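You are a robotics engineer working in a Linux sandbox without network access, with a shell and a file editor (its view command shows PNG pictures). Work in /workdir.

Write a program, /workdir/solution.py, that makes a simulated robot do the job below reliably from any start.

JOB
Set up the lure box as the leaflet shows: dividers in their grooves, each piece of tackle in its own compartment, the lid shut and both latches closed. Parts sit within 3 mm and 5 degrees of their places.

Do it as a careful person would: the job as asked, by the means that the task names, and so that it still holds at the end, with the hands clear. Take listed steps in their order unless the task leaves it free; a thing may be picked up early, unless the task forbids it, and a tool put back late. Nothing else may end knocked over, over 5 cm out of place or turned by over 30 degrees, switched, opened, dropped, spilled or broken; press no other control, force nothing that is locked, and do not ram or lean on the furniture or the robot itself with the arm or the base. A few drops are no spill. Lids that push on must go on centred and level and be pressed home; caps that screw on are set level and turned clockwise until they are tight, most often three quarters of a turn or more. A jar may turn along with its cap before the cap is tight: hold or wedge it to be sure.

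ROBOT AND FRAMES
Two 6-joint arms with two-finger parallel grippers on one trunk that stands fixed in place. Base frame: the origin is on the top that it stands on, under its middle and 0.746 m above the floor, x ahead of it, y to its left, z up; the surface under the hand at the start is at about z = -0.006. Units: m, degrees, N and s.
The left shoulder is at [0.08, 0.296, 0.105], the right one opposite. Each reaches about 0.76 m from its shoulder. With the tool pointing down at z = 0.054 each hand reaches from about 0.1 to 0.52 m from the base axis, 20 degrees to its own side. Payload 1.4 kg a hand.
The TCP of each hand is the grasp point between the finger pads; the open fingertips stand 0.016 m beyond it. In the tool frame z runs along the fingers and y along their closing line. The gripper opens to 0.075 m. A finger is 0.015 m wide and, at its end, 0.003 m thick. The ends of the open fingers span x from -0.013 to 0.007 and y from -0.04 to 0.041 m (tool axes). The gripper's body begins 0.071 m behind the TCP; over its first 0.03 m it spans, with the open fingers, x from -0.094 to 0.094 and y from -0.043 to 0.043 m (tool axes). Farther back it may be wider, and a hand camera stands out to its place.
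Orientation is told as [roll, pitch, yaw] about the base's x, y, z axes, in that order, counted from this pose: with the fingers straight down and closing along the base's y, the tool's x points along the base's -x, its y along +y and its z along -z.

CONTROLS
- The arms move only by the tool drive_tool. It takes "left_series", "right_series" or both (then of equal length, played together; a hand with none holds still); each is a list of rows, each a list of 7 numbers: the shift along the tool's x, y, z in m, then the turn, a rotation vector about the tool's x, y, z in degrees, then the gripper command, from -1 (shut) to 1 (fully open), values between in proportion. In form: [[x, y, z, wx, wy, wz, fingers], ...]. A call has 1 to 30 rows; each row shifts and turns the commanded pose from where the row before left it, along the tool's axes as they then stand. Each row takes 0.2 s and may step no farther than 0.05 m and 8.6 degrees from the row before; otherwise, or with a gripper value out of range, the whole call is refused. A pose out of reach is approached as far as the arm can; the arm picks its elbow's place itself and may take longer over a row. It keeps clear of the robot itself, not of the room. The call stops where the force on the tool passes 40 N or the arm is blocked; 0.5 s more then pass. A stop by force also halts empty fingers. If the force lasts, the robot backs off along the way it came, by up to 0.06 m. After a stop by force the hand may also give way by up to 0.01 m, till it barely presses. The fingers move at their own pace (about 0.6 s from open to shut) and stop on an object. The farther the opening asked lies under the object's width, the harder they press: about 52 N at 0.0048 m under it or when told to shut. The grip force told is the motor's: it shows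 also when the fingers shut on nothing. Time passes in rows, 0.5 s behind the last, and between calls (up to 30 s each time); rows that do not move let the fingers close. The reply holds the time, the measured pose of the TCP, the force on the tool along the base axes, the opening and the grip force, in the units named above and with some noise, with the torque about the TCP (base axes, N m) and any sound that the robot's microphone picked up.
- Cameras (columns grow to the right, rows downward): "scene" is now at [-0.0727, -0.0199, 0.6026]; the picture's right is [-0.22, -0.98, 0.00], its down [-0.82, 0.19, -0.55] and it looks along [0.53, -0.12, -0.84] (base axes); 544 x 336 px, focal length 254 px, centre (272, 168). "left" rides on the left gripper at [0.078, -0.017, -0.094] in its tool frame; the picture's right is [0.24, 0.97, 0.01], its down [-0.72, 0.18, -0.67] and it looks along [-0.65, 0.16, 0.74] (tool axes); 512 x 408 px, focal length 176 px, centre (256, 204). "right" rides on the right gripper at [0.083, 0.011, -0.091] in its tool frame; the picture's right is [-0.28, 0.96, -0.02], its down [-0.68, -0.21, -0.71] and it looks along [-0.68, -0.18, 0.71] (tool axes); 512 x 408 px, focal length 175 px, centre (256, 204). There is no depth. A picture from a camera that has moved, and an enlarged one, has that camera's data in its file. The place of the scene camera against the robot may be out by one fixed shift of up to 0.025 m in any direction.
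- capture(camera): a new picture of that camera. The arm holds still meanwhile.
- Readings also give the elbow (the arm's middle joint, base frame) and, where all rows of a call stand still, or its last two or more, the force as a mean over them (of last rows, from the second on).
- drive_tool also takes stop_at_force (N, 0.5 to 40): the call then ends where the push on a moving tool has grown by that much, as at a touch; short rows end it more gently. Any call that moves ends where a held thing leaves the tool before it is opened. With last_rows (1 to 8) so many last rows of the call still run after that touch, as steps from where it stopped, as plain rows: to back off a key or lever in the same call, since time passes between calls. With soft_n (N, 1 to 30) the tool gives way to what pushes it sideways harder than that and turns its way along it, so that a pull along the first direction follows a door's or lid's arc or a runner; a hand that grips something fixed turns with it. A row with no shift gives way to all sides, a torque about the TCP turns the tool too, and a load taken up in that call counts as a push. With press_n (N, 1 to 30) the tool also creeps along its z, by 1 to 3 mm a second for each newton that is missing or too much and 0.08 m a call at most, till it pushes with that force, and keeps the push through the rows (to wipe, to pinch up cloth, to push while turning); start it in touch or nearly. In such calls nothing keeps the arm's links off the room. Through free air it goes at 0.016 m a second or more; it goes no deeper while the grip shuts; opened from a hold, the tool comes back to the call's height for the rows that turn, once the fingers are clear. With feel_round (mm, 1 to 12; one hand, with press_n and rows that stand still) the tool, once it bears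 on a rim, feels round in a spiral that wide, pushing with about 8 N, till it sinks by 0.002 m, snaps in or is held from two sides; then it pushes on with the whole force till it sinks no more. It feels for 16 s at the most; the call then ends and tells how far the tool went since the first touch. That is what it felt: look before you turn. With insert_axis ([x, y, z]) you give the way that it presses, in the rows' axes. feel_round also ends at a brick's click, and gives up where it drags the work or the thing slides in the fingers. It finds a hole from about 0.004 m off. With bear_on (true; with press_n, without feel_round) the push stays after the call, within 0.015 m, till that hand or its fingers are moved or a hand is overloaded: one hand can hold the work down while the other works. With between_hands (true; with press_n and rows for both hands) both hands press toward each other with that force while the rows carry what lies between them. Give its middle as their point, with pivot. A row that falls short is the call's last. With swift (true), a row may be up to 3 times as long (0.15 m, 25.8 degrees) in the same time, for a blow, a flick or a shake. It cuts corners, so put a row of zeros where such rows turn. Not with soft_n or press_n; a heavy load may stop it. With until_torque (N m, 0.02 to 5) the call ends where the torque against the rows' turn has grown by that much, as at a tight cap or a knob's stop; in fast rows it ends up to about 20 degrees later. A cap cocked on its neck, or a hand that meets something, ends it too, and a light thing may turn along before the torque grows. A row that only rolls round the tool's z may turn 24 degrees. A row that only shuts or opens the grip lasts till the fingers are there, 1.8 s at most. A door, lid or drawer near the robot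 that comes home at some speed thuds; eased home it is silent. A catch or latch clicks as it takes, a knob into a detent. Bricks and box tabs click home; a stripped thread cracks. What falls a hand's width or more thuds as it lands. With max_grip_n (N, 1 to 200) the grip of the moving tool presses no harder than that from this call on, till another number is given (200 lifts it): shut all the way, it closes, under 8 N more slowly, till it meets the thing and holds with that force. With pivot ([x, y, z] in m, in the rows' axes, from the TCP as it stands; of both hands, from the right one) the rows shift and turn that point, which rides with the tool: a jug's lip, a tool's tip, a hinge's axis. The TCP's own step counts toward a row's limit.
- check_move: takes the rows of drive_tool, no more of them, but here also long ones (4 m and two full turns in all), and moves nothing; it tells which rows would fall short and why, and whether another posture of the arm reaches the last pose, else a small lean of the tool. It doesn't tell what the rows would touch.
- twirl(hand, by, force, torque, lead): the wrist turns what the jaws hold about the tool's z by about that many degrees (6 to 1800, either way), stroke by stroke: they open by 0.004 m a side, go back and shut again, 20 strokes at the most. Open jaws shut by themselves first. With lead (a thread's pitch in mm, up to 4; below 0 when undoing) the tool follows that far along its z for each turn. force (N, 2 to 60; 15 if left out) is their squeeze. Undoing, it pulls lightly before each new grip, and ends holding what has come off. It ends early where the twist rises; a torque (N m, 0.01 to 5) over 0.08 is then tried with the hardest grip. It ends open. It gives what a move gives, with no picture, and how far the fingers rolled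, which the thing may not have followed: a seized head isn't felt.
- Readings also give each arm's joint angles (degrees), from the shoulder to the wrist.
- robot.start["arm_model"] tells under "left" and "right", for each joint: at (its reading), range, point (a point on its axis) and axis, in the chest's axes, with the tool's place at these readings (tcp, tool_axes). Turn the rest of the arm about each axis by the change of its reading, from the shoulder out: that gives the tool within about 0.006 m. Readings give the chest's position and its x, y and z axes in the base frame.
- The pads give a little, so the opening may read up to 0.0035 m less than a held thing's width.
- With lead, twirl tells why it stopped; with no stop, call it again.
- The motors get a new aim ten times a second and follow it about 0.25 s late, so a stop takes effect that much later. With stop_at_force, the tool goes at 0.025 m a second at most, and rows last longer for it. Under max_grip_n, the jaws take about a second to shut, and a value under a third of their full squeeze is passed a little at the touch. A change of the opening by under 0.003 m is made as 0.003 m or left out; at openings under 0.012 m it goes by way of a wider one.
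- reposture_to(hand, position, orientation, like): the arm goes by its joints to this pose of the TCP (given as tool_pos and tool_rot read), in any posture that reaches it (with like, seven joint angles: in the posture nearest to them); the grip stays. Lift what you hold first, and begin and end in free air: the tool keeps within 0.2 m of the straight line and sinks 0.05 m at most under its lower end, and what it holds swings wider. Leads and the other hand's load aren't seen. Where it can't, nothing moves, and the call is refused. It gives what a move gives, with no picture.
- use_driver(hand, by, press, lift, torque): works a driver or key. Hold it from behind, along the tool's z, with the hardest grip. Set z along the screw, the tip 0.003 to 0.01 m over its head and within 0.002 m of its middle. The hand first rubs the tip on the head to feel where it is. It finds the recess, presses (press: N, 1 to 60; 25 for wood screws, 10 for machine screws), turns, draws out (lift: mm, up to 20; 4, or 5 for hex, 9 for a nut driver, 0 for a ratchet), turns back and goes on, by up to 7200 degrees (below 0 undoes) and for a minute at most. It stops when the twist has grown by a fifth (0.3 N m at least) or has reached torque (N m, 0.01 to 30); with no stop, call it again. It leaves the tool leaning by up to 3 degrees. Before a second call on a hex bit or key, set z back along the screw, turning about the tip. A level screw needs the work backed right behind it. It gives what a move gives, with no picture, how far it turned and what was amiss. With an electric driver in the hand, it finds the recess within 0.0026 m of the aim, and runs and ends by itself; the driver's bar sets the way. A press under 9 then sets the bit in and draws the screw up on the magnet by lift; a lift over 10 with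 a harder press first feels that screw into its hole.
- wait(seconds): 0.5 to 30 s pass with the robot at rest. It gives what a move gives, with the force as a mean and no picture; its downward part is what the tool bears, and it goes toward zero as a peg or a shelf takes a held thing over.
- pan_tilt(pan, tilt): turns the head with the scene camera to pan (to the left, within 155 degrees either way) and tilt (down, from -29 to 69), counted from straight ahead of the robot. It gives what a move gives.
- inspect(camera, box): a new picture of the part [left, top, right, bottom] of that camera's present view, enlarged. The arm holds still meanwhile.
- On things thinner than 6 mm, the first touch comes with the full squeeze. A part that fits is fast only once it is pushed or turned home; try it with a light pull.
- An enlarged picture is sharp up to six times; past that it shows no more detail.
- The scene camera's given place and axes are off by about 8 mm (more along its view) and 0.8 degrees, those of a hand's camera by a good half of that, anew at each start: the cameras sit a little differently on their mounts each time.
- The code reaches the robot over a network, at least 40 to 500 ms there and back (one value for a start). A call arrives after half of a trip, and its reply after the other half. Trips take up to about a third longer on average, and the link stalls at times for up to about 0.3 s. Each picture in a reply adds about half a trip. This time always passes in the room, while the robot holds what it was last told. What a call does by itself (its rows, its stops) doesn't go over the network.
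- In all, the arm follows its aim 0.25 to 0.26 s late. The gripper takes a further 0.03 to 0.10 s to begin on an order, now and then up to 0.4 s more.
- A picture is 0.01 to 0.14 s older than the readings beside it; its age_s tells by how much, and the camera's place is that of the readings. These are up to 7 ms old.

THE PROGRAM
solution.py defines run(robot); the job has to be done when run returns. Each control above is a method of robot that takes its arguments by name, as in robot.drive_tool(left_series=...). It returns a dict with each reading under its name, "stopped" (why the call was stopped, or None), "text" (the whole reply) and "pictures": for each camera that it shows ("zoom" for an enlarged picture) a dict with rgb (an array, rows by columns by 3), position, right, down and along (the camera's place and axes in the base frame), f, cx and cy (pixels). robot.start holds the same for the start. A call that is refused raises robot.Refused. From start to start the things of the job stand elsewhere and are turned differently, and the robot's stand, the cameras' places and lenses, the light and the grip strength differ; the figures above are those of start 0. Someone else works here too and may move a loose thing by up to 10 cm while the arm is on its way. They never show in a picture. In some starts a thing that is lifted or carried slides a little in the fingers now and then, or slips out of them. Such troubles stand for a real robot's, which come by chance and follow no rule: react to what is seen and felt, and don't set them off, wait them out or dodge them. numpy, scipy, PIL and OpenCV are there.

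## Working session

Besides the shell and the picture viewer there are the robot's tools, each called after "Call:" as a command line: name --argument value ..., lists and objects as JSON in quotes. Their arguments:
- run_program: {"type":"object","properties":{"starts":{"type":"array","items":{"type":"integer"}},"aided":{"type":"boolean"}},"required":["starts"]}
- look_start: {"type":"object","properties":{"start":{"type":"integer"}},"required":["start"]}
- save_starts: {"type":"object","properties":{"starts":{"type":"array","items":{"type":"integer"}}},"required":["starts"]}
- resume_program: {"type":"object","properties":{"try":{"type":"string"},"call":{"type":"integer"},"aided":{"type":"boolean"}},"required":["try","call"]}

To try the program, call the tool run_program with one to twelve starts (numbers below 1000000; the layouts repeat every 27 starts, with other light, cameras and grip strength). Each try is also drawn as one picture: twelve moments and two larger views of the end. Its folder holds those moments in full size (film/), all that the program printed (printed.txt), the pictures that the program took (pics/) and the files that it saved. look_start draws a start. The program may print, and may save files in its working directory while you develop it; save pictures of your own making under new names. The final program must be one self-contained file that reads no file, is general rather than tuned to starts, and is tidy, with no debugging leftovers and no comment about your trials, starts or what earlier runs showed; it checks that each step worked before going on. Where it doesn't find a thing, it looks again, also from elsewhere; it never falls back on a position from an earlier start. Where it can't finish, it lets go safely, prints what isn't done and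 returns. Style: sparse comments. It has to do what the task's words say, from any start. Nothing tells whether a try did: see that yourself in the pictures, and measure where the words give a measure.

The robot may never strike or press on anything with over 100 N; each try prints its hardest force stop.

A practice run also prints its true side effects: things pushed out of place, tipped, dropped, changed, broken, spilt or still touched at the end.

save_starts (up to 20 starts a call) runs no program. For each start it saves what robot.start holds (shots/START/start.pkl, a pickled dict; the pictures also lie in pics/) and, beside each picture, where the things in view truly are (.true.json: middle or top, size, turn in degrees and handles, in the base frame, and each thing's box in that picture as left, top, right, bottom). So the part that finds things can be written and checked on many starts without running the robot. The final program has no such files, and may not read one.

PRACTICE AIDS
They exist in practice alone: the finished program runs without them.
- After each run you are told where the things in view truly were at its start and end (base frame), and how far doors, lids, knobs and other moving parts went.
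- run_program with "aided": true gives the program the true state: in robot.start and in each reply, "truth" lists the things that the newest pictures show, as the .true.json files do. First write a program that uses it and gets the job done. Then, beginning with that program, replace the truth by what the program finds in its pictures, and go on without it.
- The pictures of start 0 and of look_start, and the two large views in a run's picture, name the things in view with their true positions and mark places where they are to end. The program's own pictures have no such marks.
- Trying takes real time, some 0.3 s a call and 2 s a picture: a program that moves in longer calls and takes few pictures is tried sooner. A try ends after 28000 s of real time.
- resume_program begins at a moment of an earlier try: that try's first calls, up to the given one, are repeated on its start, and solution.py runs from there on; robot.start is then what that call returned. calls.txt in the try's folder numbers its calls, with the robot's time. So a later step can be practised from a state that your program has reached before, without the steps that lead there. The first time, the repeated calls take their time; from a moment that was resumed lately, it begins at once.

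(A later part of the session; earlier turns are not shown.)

```bash
cd /workdir && cat dev/p6_scene.py
```

```text
# ---------------------------------------------------------------- the things of the job

LID, LID_OPEN, LATCH_OPEN, LATCHES = 0.172, 130.0, 70.0, (-0.075, 0.075)
GROOVES = [(k * PITCH, -ROW) for k in (-2, -1, 0, 1)] + [(k * PITCH, ROW) for k in (-1, 1)]
SLOT_SHAPE = Shape(corners(block(pose([0, 0, RACK[2]]), [-0.0022, -RACK[1], -0.0001], [0.0022, RACK[1], 0])))
RACK_PARTS = [(Shape(corners(block(pose(), RACK * [-1, -1, 0], RACK)), 'wood'), pose())] + [(SLOT_SHAPE, pose([x, 0, 0])) for x in SLOTS]


def lid_frame(B, angle):
    return B @ pose([0, 0.087, BOX[2]], rx(-angle))


def lid_block(B, angle):
    return block(lid_frame(B, angle), [-BOX[0], -LID, -0.001], [BOX[0], 0, 0.005])


def latch_frame(B, x, angle):
    return B @ pose([x, -0.088, 0.022], rx(angle))


def disc(radius, bottom, top, tint=None):
    return Shape(np.vstack([ring(radius, bottom, 40), ring(radius, top, 40)]), tint)


class Part:
    """A thing to grip. It is at T on the table, at seat in the box or at slot in the rack; place is the seat it is to have.

    It is gripped at the height grip with the force squeeze; where it is alike, it may be let go in any of its yaws.
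    """

    T, seat, slot, place, done = None, None, None, None, False
    squeeze, slack, leans, alike = 15, 0.014, (0,), True


class Divider(Part):
    name, width, slack, grip, squeeze, yaws = 'divider', 0.003, 0.02, 0.028, 200, (90, 270)
    points = np.vstack([lattice([-0.0015, 0.0015], [-0.0395, 0.0395], [0.004, 0.035]),
                        lattice([-0.0006, 0.0006], [-0.0375, 0.0375], [0, 0.039])])
    shapes, racked_shape = [Shape(points, 'light')], Shape(points)
    balls = np.c_[lattice([0], np.linspace(-0.036, 0.036, 7), [0.003, 0.02, 0.036]), np.full(21, 0.003)]

    def __init__(self, x):
        self.slot, self.measured = pose([x, 0, SLOT_FLOOR]), False

    def solid(self, T):
        return block(T, DIVIDER * [-1, -1, 0], DIVIDER)


class Round(Part):
    yaws, turns, anchor = range(0, 360, 15), 1, (0, 0)

    def __init__(self, name, colour, x, radius, level):
        self.name, self.mark, self.level, self.place = name, colour, level, pose([x, -ROW, FLOOR])
        self.balls = np.vstack([np.c_[ring(self.width / 2 - 0.008, z, 8), np.full(8, 0.008)] for z in (0.008, self.height - 0.008)])
        self.score = round_score(colour, radius, level)

    def solid(self, T):
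        return drum(T, self.width / 2, 0, self.height)


class Bobber(Round):
    width, height, grip, leans = 0.031, 0.034, 0.014, (0, -20, 20)

    def __init__(self, colour, x):
        super().__init__(colour + ' bobber', colour, x, 0.015, 0.015)
        rings = [ring(0.0155 * np.cos(a), 0.014 + 0.0155 * np.sin(a), 32) for a in rad(np.arange(-64, 90, 12))]
        self.shapes = [Shape(np.vstack(rings[4:]), colour), Shape(np.vstack(rings)), disc(0.003, 0.0339, 0.034)]


class Tub(Round):
    width, height, grip = 0.032, 0.028, 0.021

    def __init__(self, name, colour, x):
        super().__init__(name + ' tub', colour, x, 0.016, 0.025)
        self.shapes = [disc(0.016, 0.0205, 0.0277, colour)]


class Spool(Round):
    width, height, grip = 0.056, 0.018, 0.011

    def __init__(self, x):
        super().__init__('leader spool', 'pink', x, 0.0215, 0.018)
        self.shapes = [disc(0.0215, 0.0179, 0.018, 'pink'), disc(0.028, 0.016, 0.018)]


class Bait(Part):
    width, height, grip, level, yaws, turns, alike, leans = 0.019, 0.018, 0.009, 0.01, (0, 180), 16, False, (0, -15, 15)
    profile = np.array([[-31, -29, -25, -18, -10, -3, 5, 13, 21, 28, 31], [1.5, 4, 6.5, 8.5, 9.4, 9.5, 9, 7.8, 5.8, 3.3, 1.2],
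                        [1.5, 4, 6.2, 8.1, 8.9, 9, 8.5, 7.4, 5.5, 3.1, 1.2]]).T / 1000
    points = np.vstack([np.c_[np.full(20, x), ring(1, 0, 20)[:, :2] * [wide, high] + [0, 0.009]] for x, wide, high in profile])
    lip = Shape(corners(block(pose([-0.0265, -0.0055, 0.009], rz(220)), [0, -0.0006, -0.0055], [0.0125, 0.0006, 0.0055])))
    balls = beads([-0.028, 0, 0.009, 0.009], [0.026, 0, 0.009, 0.009], 5)

    def __init__(self, colour, x):
        self.name, self.place, self.score = colour + ' crankbait', pose([x + 0.0022, ROW + 0.0005, FLOOR]), bait_score(colour)
        if colour == 'white':
            self.mark, self.anchor, self.shapes = 'red', (-0.024, 0), [Shape(self.points), Shape(self.points[:80], 'red'), self.lip]
        else:
            self.mark, self.anchor, self.shapes = colour, (0, 0), [Shape(self.points, colour), self.lip]

    def solid(self, T):
        return block(T, [-0.037, -0.013, 0], [0.035, 0.01, self.height], 0.008)


class Handle(Part):
    """A place where the box or the rack is gripped to slide it."""

    yaws, squeeze, alike = (0, 180), 200, False

    def __init__(self, name, width, grip, seat=None, slot=None):
        self.name, self.width, self.grip, self.seat, self.slot = name, width, grip, seat, slot


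def fence(*points):
    """Balls along the lines through these points."""
    return np.vstack([beads([*a, 0.003], [*b, 0.003], int(norm(np.subtract(a, b)) / 0.015) + 2) for a, b in zip(points, points[1:])])


HANDLES = {'rack': [Handle('rack', 2 * RACK[1], 0.01, slot=pose([x, 0, 0])) for x in (0, -0.034, 0.034, -0.068, 0.068, -0.09, 0.09)],
           'box': [Handle('box', WALL, 0.041, seat=pose([x, y, 0], rz(a)))
                   for x, y, a in [(x, 0, 0) for x in (-0.022, 0.022, -0.066, 0.066, -0.11, 0.11)] +
                   [(x, y, 90) for x in (-0.1335, 0.1335) for y in (-0.03, 0.03)]]}
OUTLINES = {'rack': fence(*[(0.1 * i, 0.045 * j, 0.01) for i, j in ((1, 1), (1, -1), (-1, -1), (-1, 1), (1, 1))]),
            'box': np.vstack([fence((0, -0.085, 0.02), (0.057, -0.115, 0.02), (0.093, -0.115, 0.02), (0.133, -0.085, 0.02),
                                    (0.133, 0.087, 0.02), (0, 0.087, 0.02)) * [side, 1, 1, 1] for side in (1, -1)] +
                             [fence((0.133, 0.09, 0.045), (0.133, 0.2, 0.177), (-0.133, 0.2, 0.177), (-0.133, 0.09, 0.045))])}


def tackle_list():
    """The tackle in the leaflet's order."""
    return [Bobber('red', -0.1105), Tub('split shot', 'blue', -0.066), Bobber('yellow', -0.022), Tub('swivel', 'purple', 0.022),
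            Spool(0.0885), Bait('orange', -2 * PITCH), Bait('blue', 0), Bait('white', 2 * PITCH)]


class Scene:
    """Where everything is."""

    def __init__(self, rig):
        self.rig, self.tackle, self.dividers = rig, tackle_list(), [Divider(x) for x in SLOTS]
        self.lid, self.latches, self.rack, self.furniture = LID_OPEN, {x: LATCH_OPEN for x in LATCHES}, None, []
        self.supposed_box = None

    @property
    def B(self):
        return self.rig.known.box() if self.supposed_box is None else self.supposed_box

    @property
    def z(self):
        return self.B[2, 3]

    @property
    def bands(self):
        return box_bands if self.lid else shut_box_bands

    @property
    def racked(self):
        return [d for d in self.dividers if d.slot is not None]

    def where(self, thing):
        if thing.slot is not None:
            return None if self.rack is None else self.rack @ thing.slot
        return thing.T if thing.seat is None else self.B @ thing.seat

    def pose_of(self, body):
        return self.B if body == 'box' else self.rack

    def supposing(self, body, T):
        """The scene as it would be with the 'box' or the 'rack' at T."""
        scene = copy.copy(self)
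        scene.supposed_box, scene.rack = (T, self.rack) if body == 'box' else (None, T)
        return scene

    def blocks(self, skip=()):
        B, (x, y, z) = self.B, BOX
        out = self.furniture + [block(B, [-x, c - WALL / 2, 0], [x, c + WALL / 2, z]) for c in (WALL / 2 - y, 0, y - WALL / 2)]
        out += [block(B, [c - WALL / 2, -y, 0], [c + WALL / 2, y, z]) for c in (WALL / 2 - x, x - WALL / 2)]
        if 'ribs' not in skip:
            out += [block(B, [k * PITCH - 0.0036, a, 0], [k * PITCH + 0.0036, b, 0.043]) for k in range(-2, 3)
                    for a, b in ((-y, -0.079), (-0.0045, 0.0045), (0.079, y))]
        if 'lid' not in skip:
            out += [lid_block(B, self.lid), block(lid_frame(B, self.lid), [-0.03, -0.184, -0.001], [0.03, 0, 0.005])]
        out += [block(latch_frame(B, c, angle), [-0.018, -0.008, -0.003], [0.018, 0.007, 0.031])
                for c, angle in self.latches.items() if c not in skip]
        if self.rack is not None and 'rack' not in skip:
            out.append(block(self.rack, RACK * [-1, -1, 0], RACK))
        return out + [t.solid(self.where(t)) for t in self.dividers + self.tackle if t not in skip and self.where(t) is not None]

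    def space(self, arm, width, load=None, skip=(), dip=0.0, planning=False):
        """The arm's free space. For planning, the other arm counts as parked."""
        others = [around(part) for part in arm.other.parts(arm.other.parked if planning else None)]
        return Space(arm, self.blocks(skip) + others, self.z, width, load, dip)

    def open_to(self, P, margin=0.0):
        return Solids(self.furniture + FRAME).distances(P).min(0) > margin

    def mask(self, view, also=()):
        """The view with the box, the furniture and these solids hidden."""
        latches = [block(latch_frame(self.B, x, a), [-0.02, -0.009, -0.004], [0.02, 0.008, 0.033]) for x, a in self.latches.items()]
        return view.without(self.furniture + latches + [block(self.B, BOX * [-1, -1, 0], BOX)] + list(also))

    def screens(self, views, T, skip):
        """The solids that may stand between the cameras and a thing at T."""
        blocks = self.blocks(['lid', 'ribs', *skip])
        sight = np.vstack([np.linspace(T[:3, 3], view.T[:3, 3], 20) for view in views])
        return list(itertools.compress(blocks, Solids(blocks).distances(sight).min(1) < 0.06))

    def find_box(self, views):
        starts = seeds(views, 'green', self.z + 0.025, lambda P: norm(P[:, :2] - [0.25, 0], axis=1) < 0.9, 150)
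        T, score = spot(views, box_score, starts, self.z, 16, 0.13, spread=0.02)
        return T if score > 0.75 else None

    def find_furniture(self, views):
        def near(P):
            return norm(P - self.B[:3, 3], axis=1) < 0.75

        self.furniture = []
        wall, score = spot(views, wall_score, seeds(views, 'olive', self.z, near, 200), self.z, 24, 0.5, spread=0.03)
        if score > 0.1 and (apply(inv(wall), [self.B[:3, 3], *ARM_BASE.values()])[:, 1] < -0.05).all():
            self.furniture.append(block(wall, [-2, 0, 0], [2, 1, 2]))
        starts = seeds(views, 'busy', self.z + 0.044, lambda P: near(P) & self.open_to(P), 900)
        leaflet, score = spot(views, leaflet_score, starts, self.z, 18, 0.2, (-0.106, 0.026), 0.015)
        if score > 0.55:
            wide, high = LEAFLET_SIZE
            self.furniture += [block(leaflet @ LEAFLET, [-wide - 0.005, -0.003, 0], [wide + 0.005, 0.01, high + 0.005]),
                               block(leaflet, [-wide, 0.09, 0], [wide, 0.2, 0.15])]
        return score > 0.55

    def find_rack(self, views, centre, reach):
        """Looks for the block with the dividers. Returns whether it was found."""
        views = [self.mask(view) for view in views]
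        starts = seeds(views, 'slats', self.z + 0.03, lambda P: norm(P - centre, axis=1) < reach, 600)
        T, _ = spot(views, rack_score, starts, self.z, 12, 0.1, spread=0.015)
        if T is None:
            return False
        starts = apply(T, lattice(np.linspace(-0.03, 0.03, 21), [-0.01, 0, 0.01], [0]))
        T, _ = spot(views, slots_score, starts, self.z, 60, 0.08, spread=0.003)
        if self.rack is not None and T[:3, 0] @ self.rack[:3, 0] < 0:
            T = T @ pose(R=rz(180))
        return self.sight_rack(views, [T @ pose([k * (SLOTS[1] - SLOTS[0]), 0, 0]) for k in (0, -1, 1)]) and self.sight_rack(views)

    def sight_rack(self, views, guesses=None):
        """Measures the block, and how the dividers stand in its slots."""
        guesses = [T @ pose([x, 0, 0]) for T in guesses or [self.rack] for x in (0, -0.005, 0.005)]
        T, quality = max((match(views, RACK_PARTS, T, [0.004, 0.006, 0, 0, 0, 0.03], [d.solid(T @ d.slot) for d in self.racked])
                          for T in guesses), key=lambda fit: fit[1])
        log('rack', T[:3, 3], yaw_of(T), quality)
        if quality > 0.2:
            self.rack = T
            for d in self.racked:
                self.sight_slot(d, views)
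        return quality > 0.2

    def sight_slot(self, d, views):
        before, pivot = self.where(d), 0.006 * UP
        slant = max(abs(unit(apply(inv(before), view.T[:3, 3]))[0]) for view in views)
        if d.measured and not 0.15 < slant < 0.6:
            return
        screens, starts = self.screens(views, before, [d]), itertools.product([0] if d.measured else [0, -0.016, 0.016], [-4, 4])
        T, quality = max((match(views, [(d.racked_shape, pose())], before @ pose(pivot + [0, y, 0], ry(lean)) @ pose(-pivot),
                                [0.0005, 0.006, 0.0005, 0, 0.05, 0.006], screens, pivot) for y, lean in starts), key=lambda fit: fit[1])
        if quality > 0.25:
            d.slot, d.measured = d.slot @ pose([0, (inv(before) @ T)[1, 3], 0]), slant > 0.15

    def find_tackle(self, thing, views, centre, reach):
        """Looks for one piece of tackle on the table. Returns whether it was found."""
        others = [t.solid(t.T) for t in self.tackle if t is not thing and t.T is not None and t.mark == thing.mark]
        views = [self.mask(view, others) for view in views]
        starts = seeds(views, thing.mark, self.z + thing.level, lambda P: norm(P - centre, axis=1) < reach)
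        T, score = spot(views, thing.score, starts, self.z, thing.turns, 0.03, thing.anchor, 0.004)
        if score < 0.55:
            return False
        T, quality = self.fit_on_table(thing, views, T)
        log('found', thing.name, T[:3, 3], yaw_of(T), score, quality)
        if quality > 0.2:
            thing.T = T
        return quality > 0.2

    def fit_on_table(self, thing, views, T):
        guesses, sigma = [T] if thing.alike else [T, T @ pose(R=rz(180))], [0.003, 0.003, 0.0003, 0, 0, 0.12 * (not thing.alike)]
        return max((self.outline(thing, views, T, sigma) for T in guesses), key=lambda fit: fit[1])

    def outline(self, thing, views, T, sigma):
        return match(views, [(shape, pose()) for shape in thing.shapes], T, sigma, self.screens(views, T, [thing]), thing.grip * UP)

    def refresh(self, view, but=None):
        """Notes the tackle that has been moved, as far as this view tells."""
        for thing in self.tackle:
            if thing is not but and thing.T is not None:
                score = thing.score(lambda name, points, unseen=0.0: gather([view], name, apply(thing.T, points)[None], unseen))
                before = thing.T
                if score[0] < 0.4 and self.find_tackle(thing, [view], before[:3, 3], 0.13) and norm(gap(before, thing.T)[:3]) < 0.015:
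                    thing.T = before

    def free_spots(self, view, reserved=()):
        """Bare places on the table, each with its distance to the nearest thing."""
        P = lattice(np.arange(0.1, 0.6, 0.02), np.arange(-0.7, 0.4, 0.02), [self.z])
        patch = np.vstack([ring(0.02, 0, 6), ring(0.04, 0), ring(0.055, 0, 24)])
        bare = gather([self.mask(view)], 'plain', P[:, None] + patch).min(1) > 0.3
        room = Solids(self.blocks() + FRAME + [block(self.B, BOX * [-1, -1, 0], BOX + [0, 0.11, 0]), *reserved]).distances(P).min(0)
        return P[bare & (room > 0.05)], room[bare & (room > 0.05)]

    def lid_looks_shut(self, view):
        """Whether the lid's pale strip lies on the rim."""
        x, y = BOX[:2] - LID_STRIP / 2
        strip = np.vstack([lattice([-x, x], np.linspace(-0.07, 0.03, 15), [LID_TOP]), lattice(np.linspace(-0.12, 0.12, 30), [-y], [LID_TOP])])
        light = gather([view], 'light', apply(self.B, strip), np.nan)
        rise = light - gather([view], 'light', apply(self.B, strip * [0.94, 0.9, 1]), np.nan)
        seen = np.isfinite(rise)
        log('lid', seen.sum(), np.percentile(np.r_[light[seen], 0], [25, 50, 75]), np.percentile(np.r_[rise[seen], 0], [25, 50, 75]))
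        return seen.sum() > 10 and np.median(light[seen]) > -0.35 and np.median(rise[seen]) > 0.3

    def sight_latch(self, x, view):
        """Measures a latch's angle by its orange outline."""
        orange, scores = (layer(view, 'orange') - 0.4) * (view.hidden == 0), []
        for angle in range(int(LATCH_OPEN) + 1):
            mask, T = np.zeros_like(view.hidden), latch_frame(self.B, x, angle)
            for lo, hi in (([-0.018, -0.0035, 0.002], [0.018, -0.0005, 0.03]), ([-0.018, -0.009, 0.0275], [0.018, 0.0065, 0.031])):
                view.paint(mask, corners(block(T, lo, hi)))
            scores.append(orange[mask > 0].sum() / (np.count_nonzero(mask) + 50))
        log('latch', x, np.argmax(scores), max(scores))
        if max(scores) > 0.1:
            self.latches[x] = float(np.argmax(scores))
        return max(scores) > 0.1
```

```bash
cd /workdir && cat dev/p7_plan.py
```

```text
# ---------------------------------------------------------------- choosing grasps

PAD = np.array([-0.001, 0.0, TIP - 0.005])
TILTS = (0, -8, -15, -22, -30, -36, -42, -43.5, -45, -48, -51, 10, 20, 30, 40)
Hold = namedtuple('Hold', 'merit arm tilt lean yaw out')


def leeway(way):
    """The degrees by which these joint settings stay off the joints' limits and off the stretched elbow."""
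    return np.minimum(np.array(way) - Q_LOW - [0, 0, 19, 0, 0, 0], Q_HIGH - way).min()


def grasp(thing, T, hold):
    """The tool's pose for a hold on the thing at T. The flattest holds, for the farthest reach, stay short of its middle."""
    R = rz(hold.yaw) @ rx(hold.lean) @ DOWN @ ry(hold.tilt)
    low = ((FINGER[:, :3] - PAD) @ (R[2] * [1, 0, 1]) - FINGER[:, 3]).min() - abs(R[2, 1]) * (thing.width + thing.slack) / 2
    short = ramp(hold.tilt, -42, -45) * (0.003 + 0.2 * thing.width) * unit(R[:, 2] * [1, 1, 0])
    return T @ pose(max(thing.grip, 0.0025 - low) * UP - R @ PAD - short, R)


def offset_in(tool, G):
    """How far a thing sits off its hold when the fingers close at tool instead of G; they centre it on their line."""
    miss = inv(tool) @ G
    return pose(miss[:3, 3] * [1, 0, 1], rot(rotvec(miss[:3, :3]) * [0, 1, 0]))


def rated(thing, T, hold, space, boxed):
    """The hold with its merit (about the clearance in mm) and its way out, or None where it is impossible."""
    G, best = grasp(thing, T, hold), None
    q = hold.arm.solve(G, 2)
    room, own = (-1, -1) if q is None else space.gaps(q)
    if min(room, own) < -0.001:
        return None
    ways = [0.05 * UP] if boxed else [0.035 * UP] + [0.03 * unit(UP - 2 * G[:3, 2]) + 0.005 * UP] * (not isinstance(thing, Divider))
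    for out in ways:
        above = hold.arm.solve(shifted(G, out), 2)
        if above is not None:
            least, own_least = np.minimum((room, own), space.gaps(above))
            limit = min(leeway([q, above]), 10)
            merit = (1000 * min(3 * least + 0.004 if boxed else least, 0.012, own_least / 2, 0.0015 * limit) +
                     0.2 * limit - 0.03 * abs(hold.tilt) - 0.15 * abs(hold.lean) - 2 * ramp(hold.tilt, -42, -45))
            if min(least, own_least) > -0.001 and (best is None or merit > best.merit + 0.5):
                best = hold._replace(merit=merit, out=out)
    return best


def grip_space(scene, thing, arm, boxed):
    return scene.space(arm, min(OPEN, thing.width + (0.006 if boxed else thing.slack)), skip=[thing], dip=0.02, planning=True)


def holds(scene, thing, T, boxed, styles=None):
    """All holds on the thing at T, best first. A style is (arm, tilt, lean)."""
    styles = styles or list(itertools.product(scene.rig.able, TILTS, thing.leans))
    spaces = {arm: grip_space(scene, thing, arm, boxed) for arm in {style[0] for style in styles}}
    found = [rated(thing, T, Hold(0, *style, yaw, None), spaces[style[0]], boxed) for style in styles for yaw in thing.yaws]
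    return sorted(filter(None, found), key=lambda hold: -hold.merit)


def styles_of(found, count):
    """The best few styles of each arm among these holds."""
    styles = list(dict.fromkeys(hold[1:4] for hold in found))
    return [s for k, s in enumerate(styles) if sum(better[0] is s[0] for better in styles[:k]) < count]


def top(found):
    return found[0][0] if found else -np.inf


def pairs(thing, firsts, lasts):
    """(merit, first, last) for the holds at two places that are one and the same in the hand, best first."""
    def kind(hold):
        return hold[1:4 if thing.alike else 5]

    best = {kind(hold): hold for hold in reversed(lasts)}
    found = [(a, best[kind(a)]) for a in firsts if kind(a) in best]
    return sorted([(min(a.merit, b.merit) + 0.1 * (a.merit + b.merit) - 3 * (not a.arm.calibrated), a, b) for a, b in found],
                  key=lambda leg: -leg[0])


def stopover(scene, thing, firsts, lasts, spots):
    """A place on the table where the thing can be taken anew: (merit, the legs that lead there, its pose)."""
    styles, (P, room), best = [styles_of(firsts, 4), styles_of(lasts, 3)], spots, (-np.inf, [], None)
    if not (firsts and lasts):
        return best
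    start = firsts[0].arm.T if scene.where(thing) is None else scene.where(thing)
    cost = 0.08 * (norm(P - start[:3, 3], axis=1) + norm(P - scene.B[:3, 3], axis=1)) - np.minimum(room, 0.11)
    for arm, tilt, _ in (styles[0][0], styles[1][0]):
        cost += 4 * (norm(P[:, :2] - ARM_BASE[arm.side][:2], axis=1) - 0.33 + 0.003 * tilt) ** 2
    for k in range(min(len(P), 70)):
        p = P[np.argmin(cost)]
        cost += 0.1 * np.exp(-(norm(P - p, axis=1) / 0.025) ** 2)
        for yaw in [0] if thing.alike else range(0, 360, 30):
            S = pose(p, rz(yaw))
            there = pairs(thing, firsts, holds(scene, thing, S, False, styles[0]))
            onward = there and pairs(thing, holds(scene, thing, S, False, styles[1]), lasts)
            if onward:
                merits = top(there), top(onward)
                best = max(best, (0.8 * min(merits) + 0.2 * max(merits), there, S), key=lambda found: found[0])
        if best[0] > min(top(firsts), top(lasts)) - 0.2 * k:
            break
    return best


# ---------------------------------------------------------------- sliding the box or the rack

Slide = namedtuple('Slide', 'merit goal handle hold in_the_way')


def between(A, B, n):
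    return [nudged(A, gap(A, B) * s) for s in np.linspace(0, 1, n)]


def poses_around(T, reach, step, turns):
    """Poses near T, each with the length of the way there."""
    steps = np.arange(-reach, reach + 1e-6, step)
    return [(np.hypot(x, y) + 0.002 * abs(a), nudged(T, [x, y, 0, 0, 0, rad(a)])) for x in steps for y in steps for a in turns]


def best_slide(scene, body, goals, worth, view, movable):
    """The best slide of a body to one of the goals (cost, pose); worth(scene) rates the outcome, up to 10.

    Only the movable tackle may be in its way.
    """
    start, outline = scene.pose_of(body), OUTLINES[body]
    loose = [t for t in scene.dividers + scene.tackle if t.T is not None]
    solids = Solids([t.solid(t.T) for t in loose] + scene.supposing(body, pose(9 * UP)).blocks(loose) + FRAME)
    view, options = scene.mask(view, [(T, half + 0.01, r) for T, half, r in scene.blocks()]), []
    needed = np.minimum(solids.distances(apply(start, outline[:, :3])).min(1) - 0.002, 0.016)
    for cost, goal in goals:
        swept = np.vstack([apply(T, outline[:, :3]) for T in between(start, goal, 7)[1:]])
        hit = solids.distances(swept).min(1) < needed
        in_the_way = list(itertools.compress(loose, hit))
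        if not hit[len(loose):].any() and all(t in movable for t in in_the_way):
            strange = (gather([view], 'pale', swept[swept[:, 2] < scene.z + 0.03], 1.0) < 0.3).mean()
            options.append((cost + 0.15 * len(in_the_way) + 2 * strange, goal, in_the_way))
    best = Slide(-12, None, None, None, None)
    for cost, goal, in_the_way in sorted(options, key=lambda option: option[0]):
        if 10 - 30 * cost <= best.merit:
            break
        merit = min(worth(scene.supposing(body, goal)), 10) - 30 * cost
        for k, handle in enumerate(HANDLES[body]):
            if merit - 0.1 * k <= best.merit:
                break
            found = None
            for there in (scene.supposing(body, T) for T in between(start, goal, 3)):
                here = holds(there, handle, there.where(handle), body == 'box', found and styles_of(found, 20))
                found = here if found is None else [first._replace(merit=m) for m, first, _ in pairs(handle, found, here)]
                if not found:
                    break
            if merit - 0.1 * k + min(top(found) - 7, 0) > best.merit:
                best = Slide(merit - 0.1 * k + min(top(found) - 7, 0), goal, handle, found[0], in_the_way)
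    return best if best.hold else None


# ---------------------------------------------------------------- strokes for the lid and the latches

CAGE, PINCH = 0.06, 0.045
Stroke = namedtuple('Stroke', 'merit arm style')


def fingertips(B, point, lean, yaw, tilt):
    """The tool's pose with the fingertips' middle at a point of the box."""
    R = rx(lean) @ ry(tilt) @ rz(yaw) @ DOWN
    return B @ pose(point - TIP * R[:, 2], R)


def lid_stroke(B, x, first_lean, last_lean, yaw, tilt, end=0):
    """Comes down over the lid's edge with open fingers, and takes it along to the angle end."""
    poses = []
    for angle in np.arange(LID_OPEN + 4, end, -5):
        lean = np.interp(angle, [20, LID_OPEN], [last_lean, first_lean])
        aside = (CAGE / 2 - 0.002) * np.clip((90 - angle) / 20, -1, 1)
        tips = apply(lid_frame(pose(), angle), [x, -LID, 0.002]) + rx(lean) @ [0, aside, -0.02]
        poses.append(fingertips(B, tips + max(0, BOX[2] + 0.004 + np.sin(rad(lean)) * CAGE / 2 - tips[2]) * UP, lean, yaw, tilt))
    away = [shifted(poses[-1], B[:3, :3] @ d) for d in ([0, -0.022, 0.002], [0, -0.025, 0.025])]
    return [shifted(poses[0], 0.04 * B[:3, :3] @ rx(first_lean) @ UP)] + poses + away * (end == 0)


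def lid_styles():
    for x, first, last, yaw, tilt in itertools.product((-0.112, 0.112, -0.044, 0.044), (-20, -35, -5, 10), (35, 20, 5, -10), (0, 180),
                                                      range(-60, 61, 15)):
        yield 0.08 * abs(tilt) + 0.08 * abs(first + 20) + 0.25 * (35 - last), (x, first, last, yaw, tilt)


def latch_stroke(B, x, lean, yaw, tilt):
    """Swings a latch up against the lid with the back of the shut fingers."""
    poses, thickness = [], 0.002 + 0.004 * abs(np.sin(rad(yaw)))
    for angle in np.linspace(LATCH_OPEN, 7, 10):
        lip = apply(latch_frame(pose(), x, angle), [0, -0.009, 0.0295])
        poses.append(fingertips(B, lip - rx(lean) @ [0, thickness, np.interp(angle, [7, 50], [0.01, 0.015])], lean, yaw, tilt))
    out = -B[:3, 1]
    return ([shifted(poses[0], 0.014 * out + 0.04 * B[:3, :3] @ rx(lean) @ UP), shifted(poses[0], 0.011 * out)] + poses +
            [shifted(poses[-1], 0.008 * out), shifted(poses[-1], 0.01 * out + 0.035 * UP)])


def pinch_stroke(B, x, lean, yaw, tilt):
    """Sets one finger on the lid and the other before the latch."""
    T = fingertips(B, np.array([x, -0.06, LID_TOP]) - rx(lean) @ [0, PINCH / 2, 0], lean, yaw, tilt)
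    return [shifted(T, 0.035 * UP), T]


def latch_styles(x, leans, yaws):
    for lean, yaw, tilt in itertools.product(leans, yaws, range(-40, 41, 10)):
        yield 0.15 * abs(tilt) + 0.4 * abs(lean - leans[0]) + 2 * abs(np.sin(rad(yaw))), (x, lean, yaw, tilt)


def strokes(scene, stroke, styles, width, skip):
    """The ways to make a stroke, best first. A style is (cost, the stroke's arguments)."""
    found, styles = [], sorted(styles)
    for arm in scene.rig.able:
        space = scene.space(arm, width, skip=skip, dip=0.02, planning=True)
        for cost, style in styles:
            merit = 22 - cost - 6 * (not arm.calibrated)
            if len(found) > 5 and merit < found[5].merit:
                break
            poses = stroke(scene.B, *style)
            poses = poses[:-1:1 + len(poses) // 10] + poses[-1:]
            way = list(itertools.takewhile(lambda q: q is not None, (arm.solve(T, 3) for T in poses)))
            if len(way) == len(poses):
                room, own = np.min([space.gaps(q) for q in way], axis=0)
                if min(room, own) > 0:
                    merit += 1000 * min(room, own / 2, 0.002 * leeway(way), 0.02) + 0.1 * min(leeway(way), 20) - 22
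                    found = sorted(found + [Stroke(merit, arm, style)], key=lambda s: -s.merit)
    return found
```

```bash
cd /workdir && sed -n 1,300p dev/p8_job.py
```

```text
# ---------------------------------------------------------------- the job

class Job:
    def __init__(self, robot):
        self.rig = Rig(robot)
        self.scene, self.known, self.arms = Scene(self.rig), self.rig.known, self.rig.arms
        self.overview, self.homes, self.fitted = None, {}, {}
        self.held, self.hold, self.offset = None, None, pose()

    # moving about

    def go(self, arm, goal):
        """Moves through free air to a tool pose or to joint angles."""
        q = goal if np.ndim(goal) == 1 else arm.solve(goal, -1)
        load = moved(inv(grasp(self.held, pose(), self.hold)), self.held.balls) if self.held and self.hold.arm is arm else None
        for _ in range(6):
            way = None if q is None else self.scene.space(arm, max(arm.width, arm.opening), load).route(arm.q, q)
            if way is None:
                break
            stopped = arm.follow(way[1:], 0.04 if load is None else 0.03, rest=3)
            log('go', arm.side, q.round(), len(way), stopped)
            if not stopped:
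                return
            if stopped != BARRED:
                raise Trouble('the %s arm was stopped: %s' % (arm.side, stopped))
        if way is None and q is not None and q is not arm.parked:
            arm.shunned.append(q)
        raise Trouble('there is no free way for the %s arm' % arm.side)

    def raise_arms(self):
        for arm in self.arms.values():
            T, turn = arm.T, rz(arm.q[0])
            lifts = [arm.solve(pose(T[:3, 3] + 0.05 * UP, turn @ ry(-a) @ turn.T @ T[:3, :3])) for a in (0, 10, 20, 30)]
            arm.follow([q for q in lifts if q is not None][:1] + [np.r_[arm.q[0], -15, 70, 70, 0, 0], arm.parked])

    def park(self, but=None):
        for arm in self.arms.values():
            if arm is not but and np.abs(arm.q - arm.parked).max() > 5:
                self.go(arm, arm.parked)

    def use(self, arm):
        self.park(but=arm)
        if not arm.calibrated:
            self.calibrate(arm)

    # looking about

    def face(self, point, turn=0.0, tilt=58.0):
        return self.rig.turn_head(deg(np.arctan2(point[1], point[0] + 0.16)) + turn, tilt)

    def box_outline(self, scale=1.1):
        return corners(block(self.scene.B, -scale * BOX * [1, 1, 0], scale * BOX))

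    def find_box(self):
        scene, views = self.scene, []
        for pan in (-15, -55, 25, -95, 65):
            views.append(self.rig.turn_head(pan, 52))
            rough = scene.find_box(views)
            if rough is not None:
                view = self.face(rough[:3, 3])
                again = scene.find_box([view])
                self.known.reset_box(rough if again is None else again)
                if self.known.learn_box(self.rig.close_up(view, self.box_outline(1.2)), scene.bands, 0.015, 0.3) > 0.3:
                    return view
        raise Trouble('the lure box is not to be seen')

    def survey(self):
        scene, views = self.scene, [self.find_box()]
        self.overview = self.rig.close_up(views[0], ring(0.5, 0) + scene.B[:3, 3], 9)
        views[0].T = self.known.camera(views[0])
        views += [self.face(scene.B[:3, 3], 45, 55), self.face(scene.B[:3, 3], 0, 35)]
        if not scene.find_furniture(views):
            scene.find_furniture(views + [self.face(scene.B[:3, 3], -35, 40)])
        self.face(scene.B[:3, 3])
        self.calibrate(self.arms['right'])
        self.overview.T = self.known.camera(self.overview)
        self.locate(scene.tackle + ['rack'], [self.overview])
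        return True

    def viewpoints(self, arm, points, count, share=0.85):
        """Joint settings from which the hand's camera sees these points."""
        rng, space, mount = np.random.default_rng(0), self.scene.space(arm, OPEN), self.known.hand_camera(arm.side)
        view, middle, found = View(self.rig.lenses[arm.side], arm.T @ mount), points.mean(0), []
        for part in arm.parts()[:6]:
            view.hide(part)
        screens = [lid_block(self.scene.B, self.scene.lid)] * (self.scene.lid > 0) + FRAME
        for far in np.maximum(np.linspace(0.14, 0.5, 15000), 0.27):
            eye = middle + rng.uniform([-far, -far, far / 2], [far, far, far / 2 + 0.16])
            R = rot(rng.normal(size=3) * [0.45, 0.45, 0]) @ rz(rng.uniform(0, 360)) @ DOWN
            view.T = pose(eye, R @ mount[:3, :3])
            if R[2, 2] < -0.55 and view.shows(view.project(points), 5).mean() >= share:
                q = arm.solve(view.T @ inv(mount), 5)
                if q is not None and not behind(middle[None], eye, screens)[0] and space.clearance(q) > 0.035:
                    found.append(q)
            if len(found) >= (count if far < 0.28 else count / 3):
                break
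        return found

    def calibrate(self, arm):
        """Looks at the box from many sides, which tells the errors of the arm's joints and of its camera."""
        options, done = self.viewpoints(arm, self.box_outline(), 60), []
        for _ in range(min(14, len(options))):
            spread = [min([norm((q - d) * [1, 1.5, 1.5, 1, 1, 0.4]) for d in done] or [-norm(q - arm.q)]) for q in options]
            q = options.pop(int(np.argmax(spread)))
            try:
                self.go(arm, q)
            except Trouble:
                continue
            view = self.rig.close_up(self.rig.wide(arm.side), self.box_outline(1.1 if done else 1.35))
            quality = self.known.learn_box(view, self.scene.bands, (0.025, 0.015, 0.012, 0.008)[min(len(done), 3)])
            log('cal', quality)
            if quality > 0.4:
                done.append(q)
            if len(done) == 8:
                break
        if len(done) < 4:
            if arm.side == 'left':
                self.rig.able.remove(arm)
            raise Trouble('the %s hand gets no good view of the box' % arm.side)
        arm.calibrated = True

    def look_over(self):
        """A fine view of the table with the arms out of the way; the last such view while something is held."""
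        if not self.held:
            self.park()
            self.overview = self.rig.close_up(self.face(self.scene.B[:3, 3]), ring(0.5, 0) + self.scene.B[:3, 3], 4)
            self.scene.refresh(self.overview)
        return self.overview

    def look_around(self, centre):
        """Views of the table from the head, then from a hand for what the head has not seen, beginning near centre."""
        yield self.rig.close_up(self.face(centre), ring(0.17, 0) + centre, 2)
        self.park()
        P = lattice(np.arange(-0.05, 0.8, 0.04), np.arange(-0.8, 0.45, 0.04), [self.scene.z + 0.015])
        P = P[self.scene.open_to(P, 0.015) & (norm(P - ARM_BASE['right'], axis=1) < 0.8)]
        for turn in (-45, 40, 0):
            view = self.rig.close_up(self.face(self.scene.B[:3, 3], turn, 60), P, 4)
            yield view
            P = P[~view.shows(view.project(P[:, None] + ring(0.03, 0, 6))).all(1)] if turn else P
        for _ in range(8):
            unseen = (norm(P[:, None] - P, axis=2) < 0.1).sum(1)
            target = P[np.argmax(np.minimum(unseen, 12) * np.exp(-norm(P - centre, axis=1) / 0.25))] if len(P) else centre
            for arm in self.rig.able:
                options = self.viewpoints(arm, ring(0.1, 0) + target, 12)
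                if options:
                    self.use(arm)
                    self.go(arm, min(options, key=lambda q: norm((arm.tool(q) @ self.known.mount[arm.side])[:2, 3] - target[:2])))
                    view = self.rig.close_up(self.rig.wide(arm.side), ring(0.25, 0) + target, 4)
                    yield view
                    P = P[~view.shows(view.project(P[:, None] + ring(0.02, 0, 6))).all(1)]
                    break
            P = P[norm(P - target, axis=1) > 0.05]

    def locate(self, things, views=()):
        """Finds pieces of tackle, or the 'rack', anywhere on the table."""
        scene, missing = self.scene, list(things)
        last = scene.rack if missing == ['rack'] else missing[0].T
        for view in itertools.chain(views, self.look_around((scene.B if last is None else last)[:3, 3])):
            missing = [t for t in missing if not (scene.find_rack([view], scene.B[:3, 3], 0.65) if t == 'rack' else
                                                  scene.find_tackle(t, [view], scene.B[:3, 3], 0.8))]
            if not missing:
                break
        self.face(scene.B[:3, 3])
        return not missing

    def sight_box(self, view, hidden=()):
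        """Follows the box, which slides easily."""
        seen = view.without(hidden)
        for shift, turn, reach in ((0.001, 0.4, 0.004), (0.006, 2.5, 0.015)):
            self.known.loosen_box(shift, turn)
            before = self.scene.B
            quality = self.known.learn_box(seen, self.scene.bands, reach)
            log('box', view.camera, quality, local(before, self.scene.B))
            if quality > 0.4:
                view.T = seen.T
                return True
        return False

    # taking and placing

    def take(self, thing, hold):
        """Closes the fingers on the thing, unless a closer look shows it in its place. Returns whether they did."""
        scene, arm, boxed = self.scene, hold.arm, thing.seat is not None
        self.use(arm)
        arm.opening = opening = min(OPEN, thing.width + (0.007 if boxed else thing.slack))
        self.go(arm, shifted(grasp(thing, scene.where(thing), hold), hold.out))
        before = scene.where(thing)
        self.sight(thing, arm)
        if thing.done:
            return False
        T = scene.where(thing)
        again = rated(thing, T, hold, grip_space(scene, thing, arm, boxed), boxed)
        log('take', thing.name, hold.merit, arm.side, hold[2:5], again and again.merit, 'moved', local(before, T), check(self, thing, T))
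        if again is None or again.merit < min(hold.merit - 2, 6) or apart(before, T) > 0.015:
            raise Trouble('the %s is not where it was' % thing.name)
        G = grasp(thing, T, hold)
        stopped = arm.glide(shifted(G, 0.85 * hold.out), G, step=0.008)
        miss = np.inf if stopped or apart(arm.T, G) > 0.009 else arm.settle(G, 0.001, 3)
        if miss < 0.005:
            arm.set_fingers(0, thing.squeeze)
        log('gripped', stopped, miss, arm.width * 1000, self.rig.reply[arm.side + '_wrist_force'])
        if not arm.has(thing):
            arm.set_fingers(opening)
            arm.glide(shifted(G, hold.out))
            raise Trouble('the fingers did not get hold of the %s' % thing.name)
        self.offset = offset_in(arm.T, G)
        return True

    def sight(self, thing, arm):
        """Measures a thing below the hand."""
        scene, T, wide = self.scene, self.scene.where(thing), self.rig.wide(arm.side)
        if thing.slot is not None:
            scene.refresh(wide)
            if not scene.sight_rack([wide]):
                self.locate(['rack'], [wide])
                raise Trouble('the dividers are not where they were')
            return
        if isinstance(thing, Handle):
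            if not self.sight_box(wide):
                self.find_box()
            return
        if thing.seat is not None:
            self.sight_box(wide)
            if not self.sight_seat(thing, wide):
                self.recover(thing, T)
                raise Trouble('the %s is not where it was' % thing.name)
            return
        scene.refresh(wide, but=thing)
        near = self.rig.close_up(wide, moved(T, thing.balls + [0, 0, 0, 0.02]))
        seen, quality = scene.fit_on_table(thing, [near], T)
        veiled = behind(T[None, :3, 3], near.T[:3, 3], [lid_block(scene.B, scene.lid)])[0]
        log('sight', quality, veiled)
        if quality > (0.2 if veiled else 0.35) and (thing.alike or veiled):
            thing.T = seen
        elif not (scene.find_tackle(thing, [near], T[:3, 3], 0.04) or scene.find_tackle(thing, [wide], T[:3, 3], 0.15)):
            self.locate([thing])
            raise Trouble('the %s is not where it was' % thing.name)

    def lift(self, thing, hold):
        G = grasp(thing, self.scene.where(thing), hold)
        thing.T = thing.seat = thing.slot = None
        self.held, self.hold = thing, hold
        hold.arm.glide(shifted(G, hold.out))
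        self.keep(thing, hold.arm)

    def keep(self, thing, arm):
        """Makes sure that the thing is still in the hand."""
        if not arm.has(thing):
            log('LOST', thing.name, arm.width, self.rig.reply['text'][-300:])
            self.held = None
            self.recover(thing, pose(arm.T[:3, 3] * [1, 1, 0] + self.scene.z * UP))
            raise Trouble('the %s slipped from the fingers' % thing.name)

    def recover(self, thing, T):
        thing.T, thing.seat = T, None
        if isinstance(thing, Divider) or not self.locate([thing]):
            thing.T = None

    def bring(self, thing, hold, T):
        """Carries the held thing to just above the pose T."""
        try:
            self.go(hold.arm, shifted(grasp(thing, T, hold), hold.out))
        finally:
            self.keep(thing, hold.arm)

    def sight_held(self, thing, hold):
        """Measures the box, and how the thing above it sits in the fingers. Returns whether the box was there."""
        arm, G = hold.arm, grasp(thing, pose(), hold)
        before = arm.T @ self.offset @ inv(G)
        near, load = moved(before, thing.balls + [0, 0, 0, 0.015]), [thing.solid(before)]
        wide = self.rig.wide(arm.side)
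        if not self.sight_box(wide, load):
            self.find_box()
            return False
        views = [self.rig.close_up(wide, near), self.rig.close_up(self.rig.wide('scene'), np.vstack([near[:, :3], self.box_outline()]), 2)]
        if not self.sight_box(views[1], load):
            views.pop()
        if isinstance(thing, Divider):
            sigma = [0.0006, 0.004, 0.002, 0.03, 0.012, 0.01]
        else:
            sigma = [0.002, 0.002, 0.0015] + ([0, 0, 0] if thing.alike else [0, 0.05, 0.05])
        T, quality = self.scene.outline(thing, views, before, sigma)
        log('held', quality, local(before, T), check(self, thing, T))
        if quality > 0.25:
            self.offset = inv(arm.T) @ T @ G
        return True

    def sight_seat(self, thing, wide, within=0.0017):
        """Measures a thing in the box."""
        scene = self.scene
        near = self.rig.close_up(wide, moved(scene.where(thing), thing.balls + [0, 0, 0, 0.015]))
        if isinstance(thing, Divider):
            sigma = [0.001, 0.0005, 0.002, 0.01, 0.01, 0.02]
        else:
            sigma = [0.003, 0.004, 0, 0, 0, 0.08 * (not thing.alike)]
        T, quality = scene.outline(thing, [near], scene.where(thing), sigma)
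        log('seat', thing.name, quality, local(scene.B @ thing.place, T), check(self, thing, T))
        if quality > 0.25:
```

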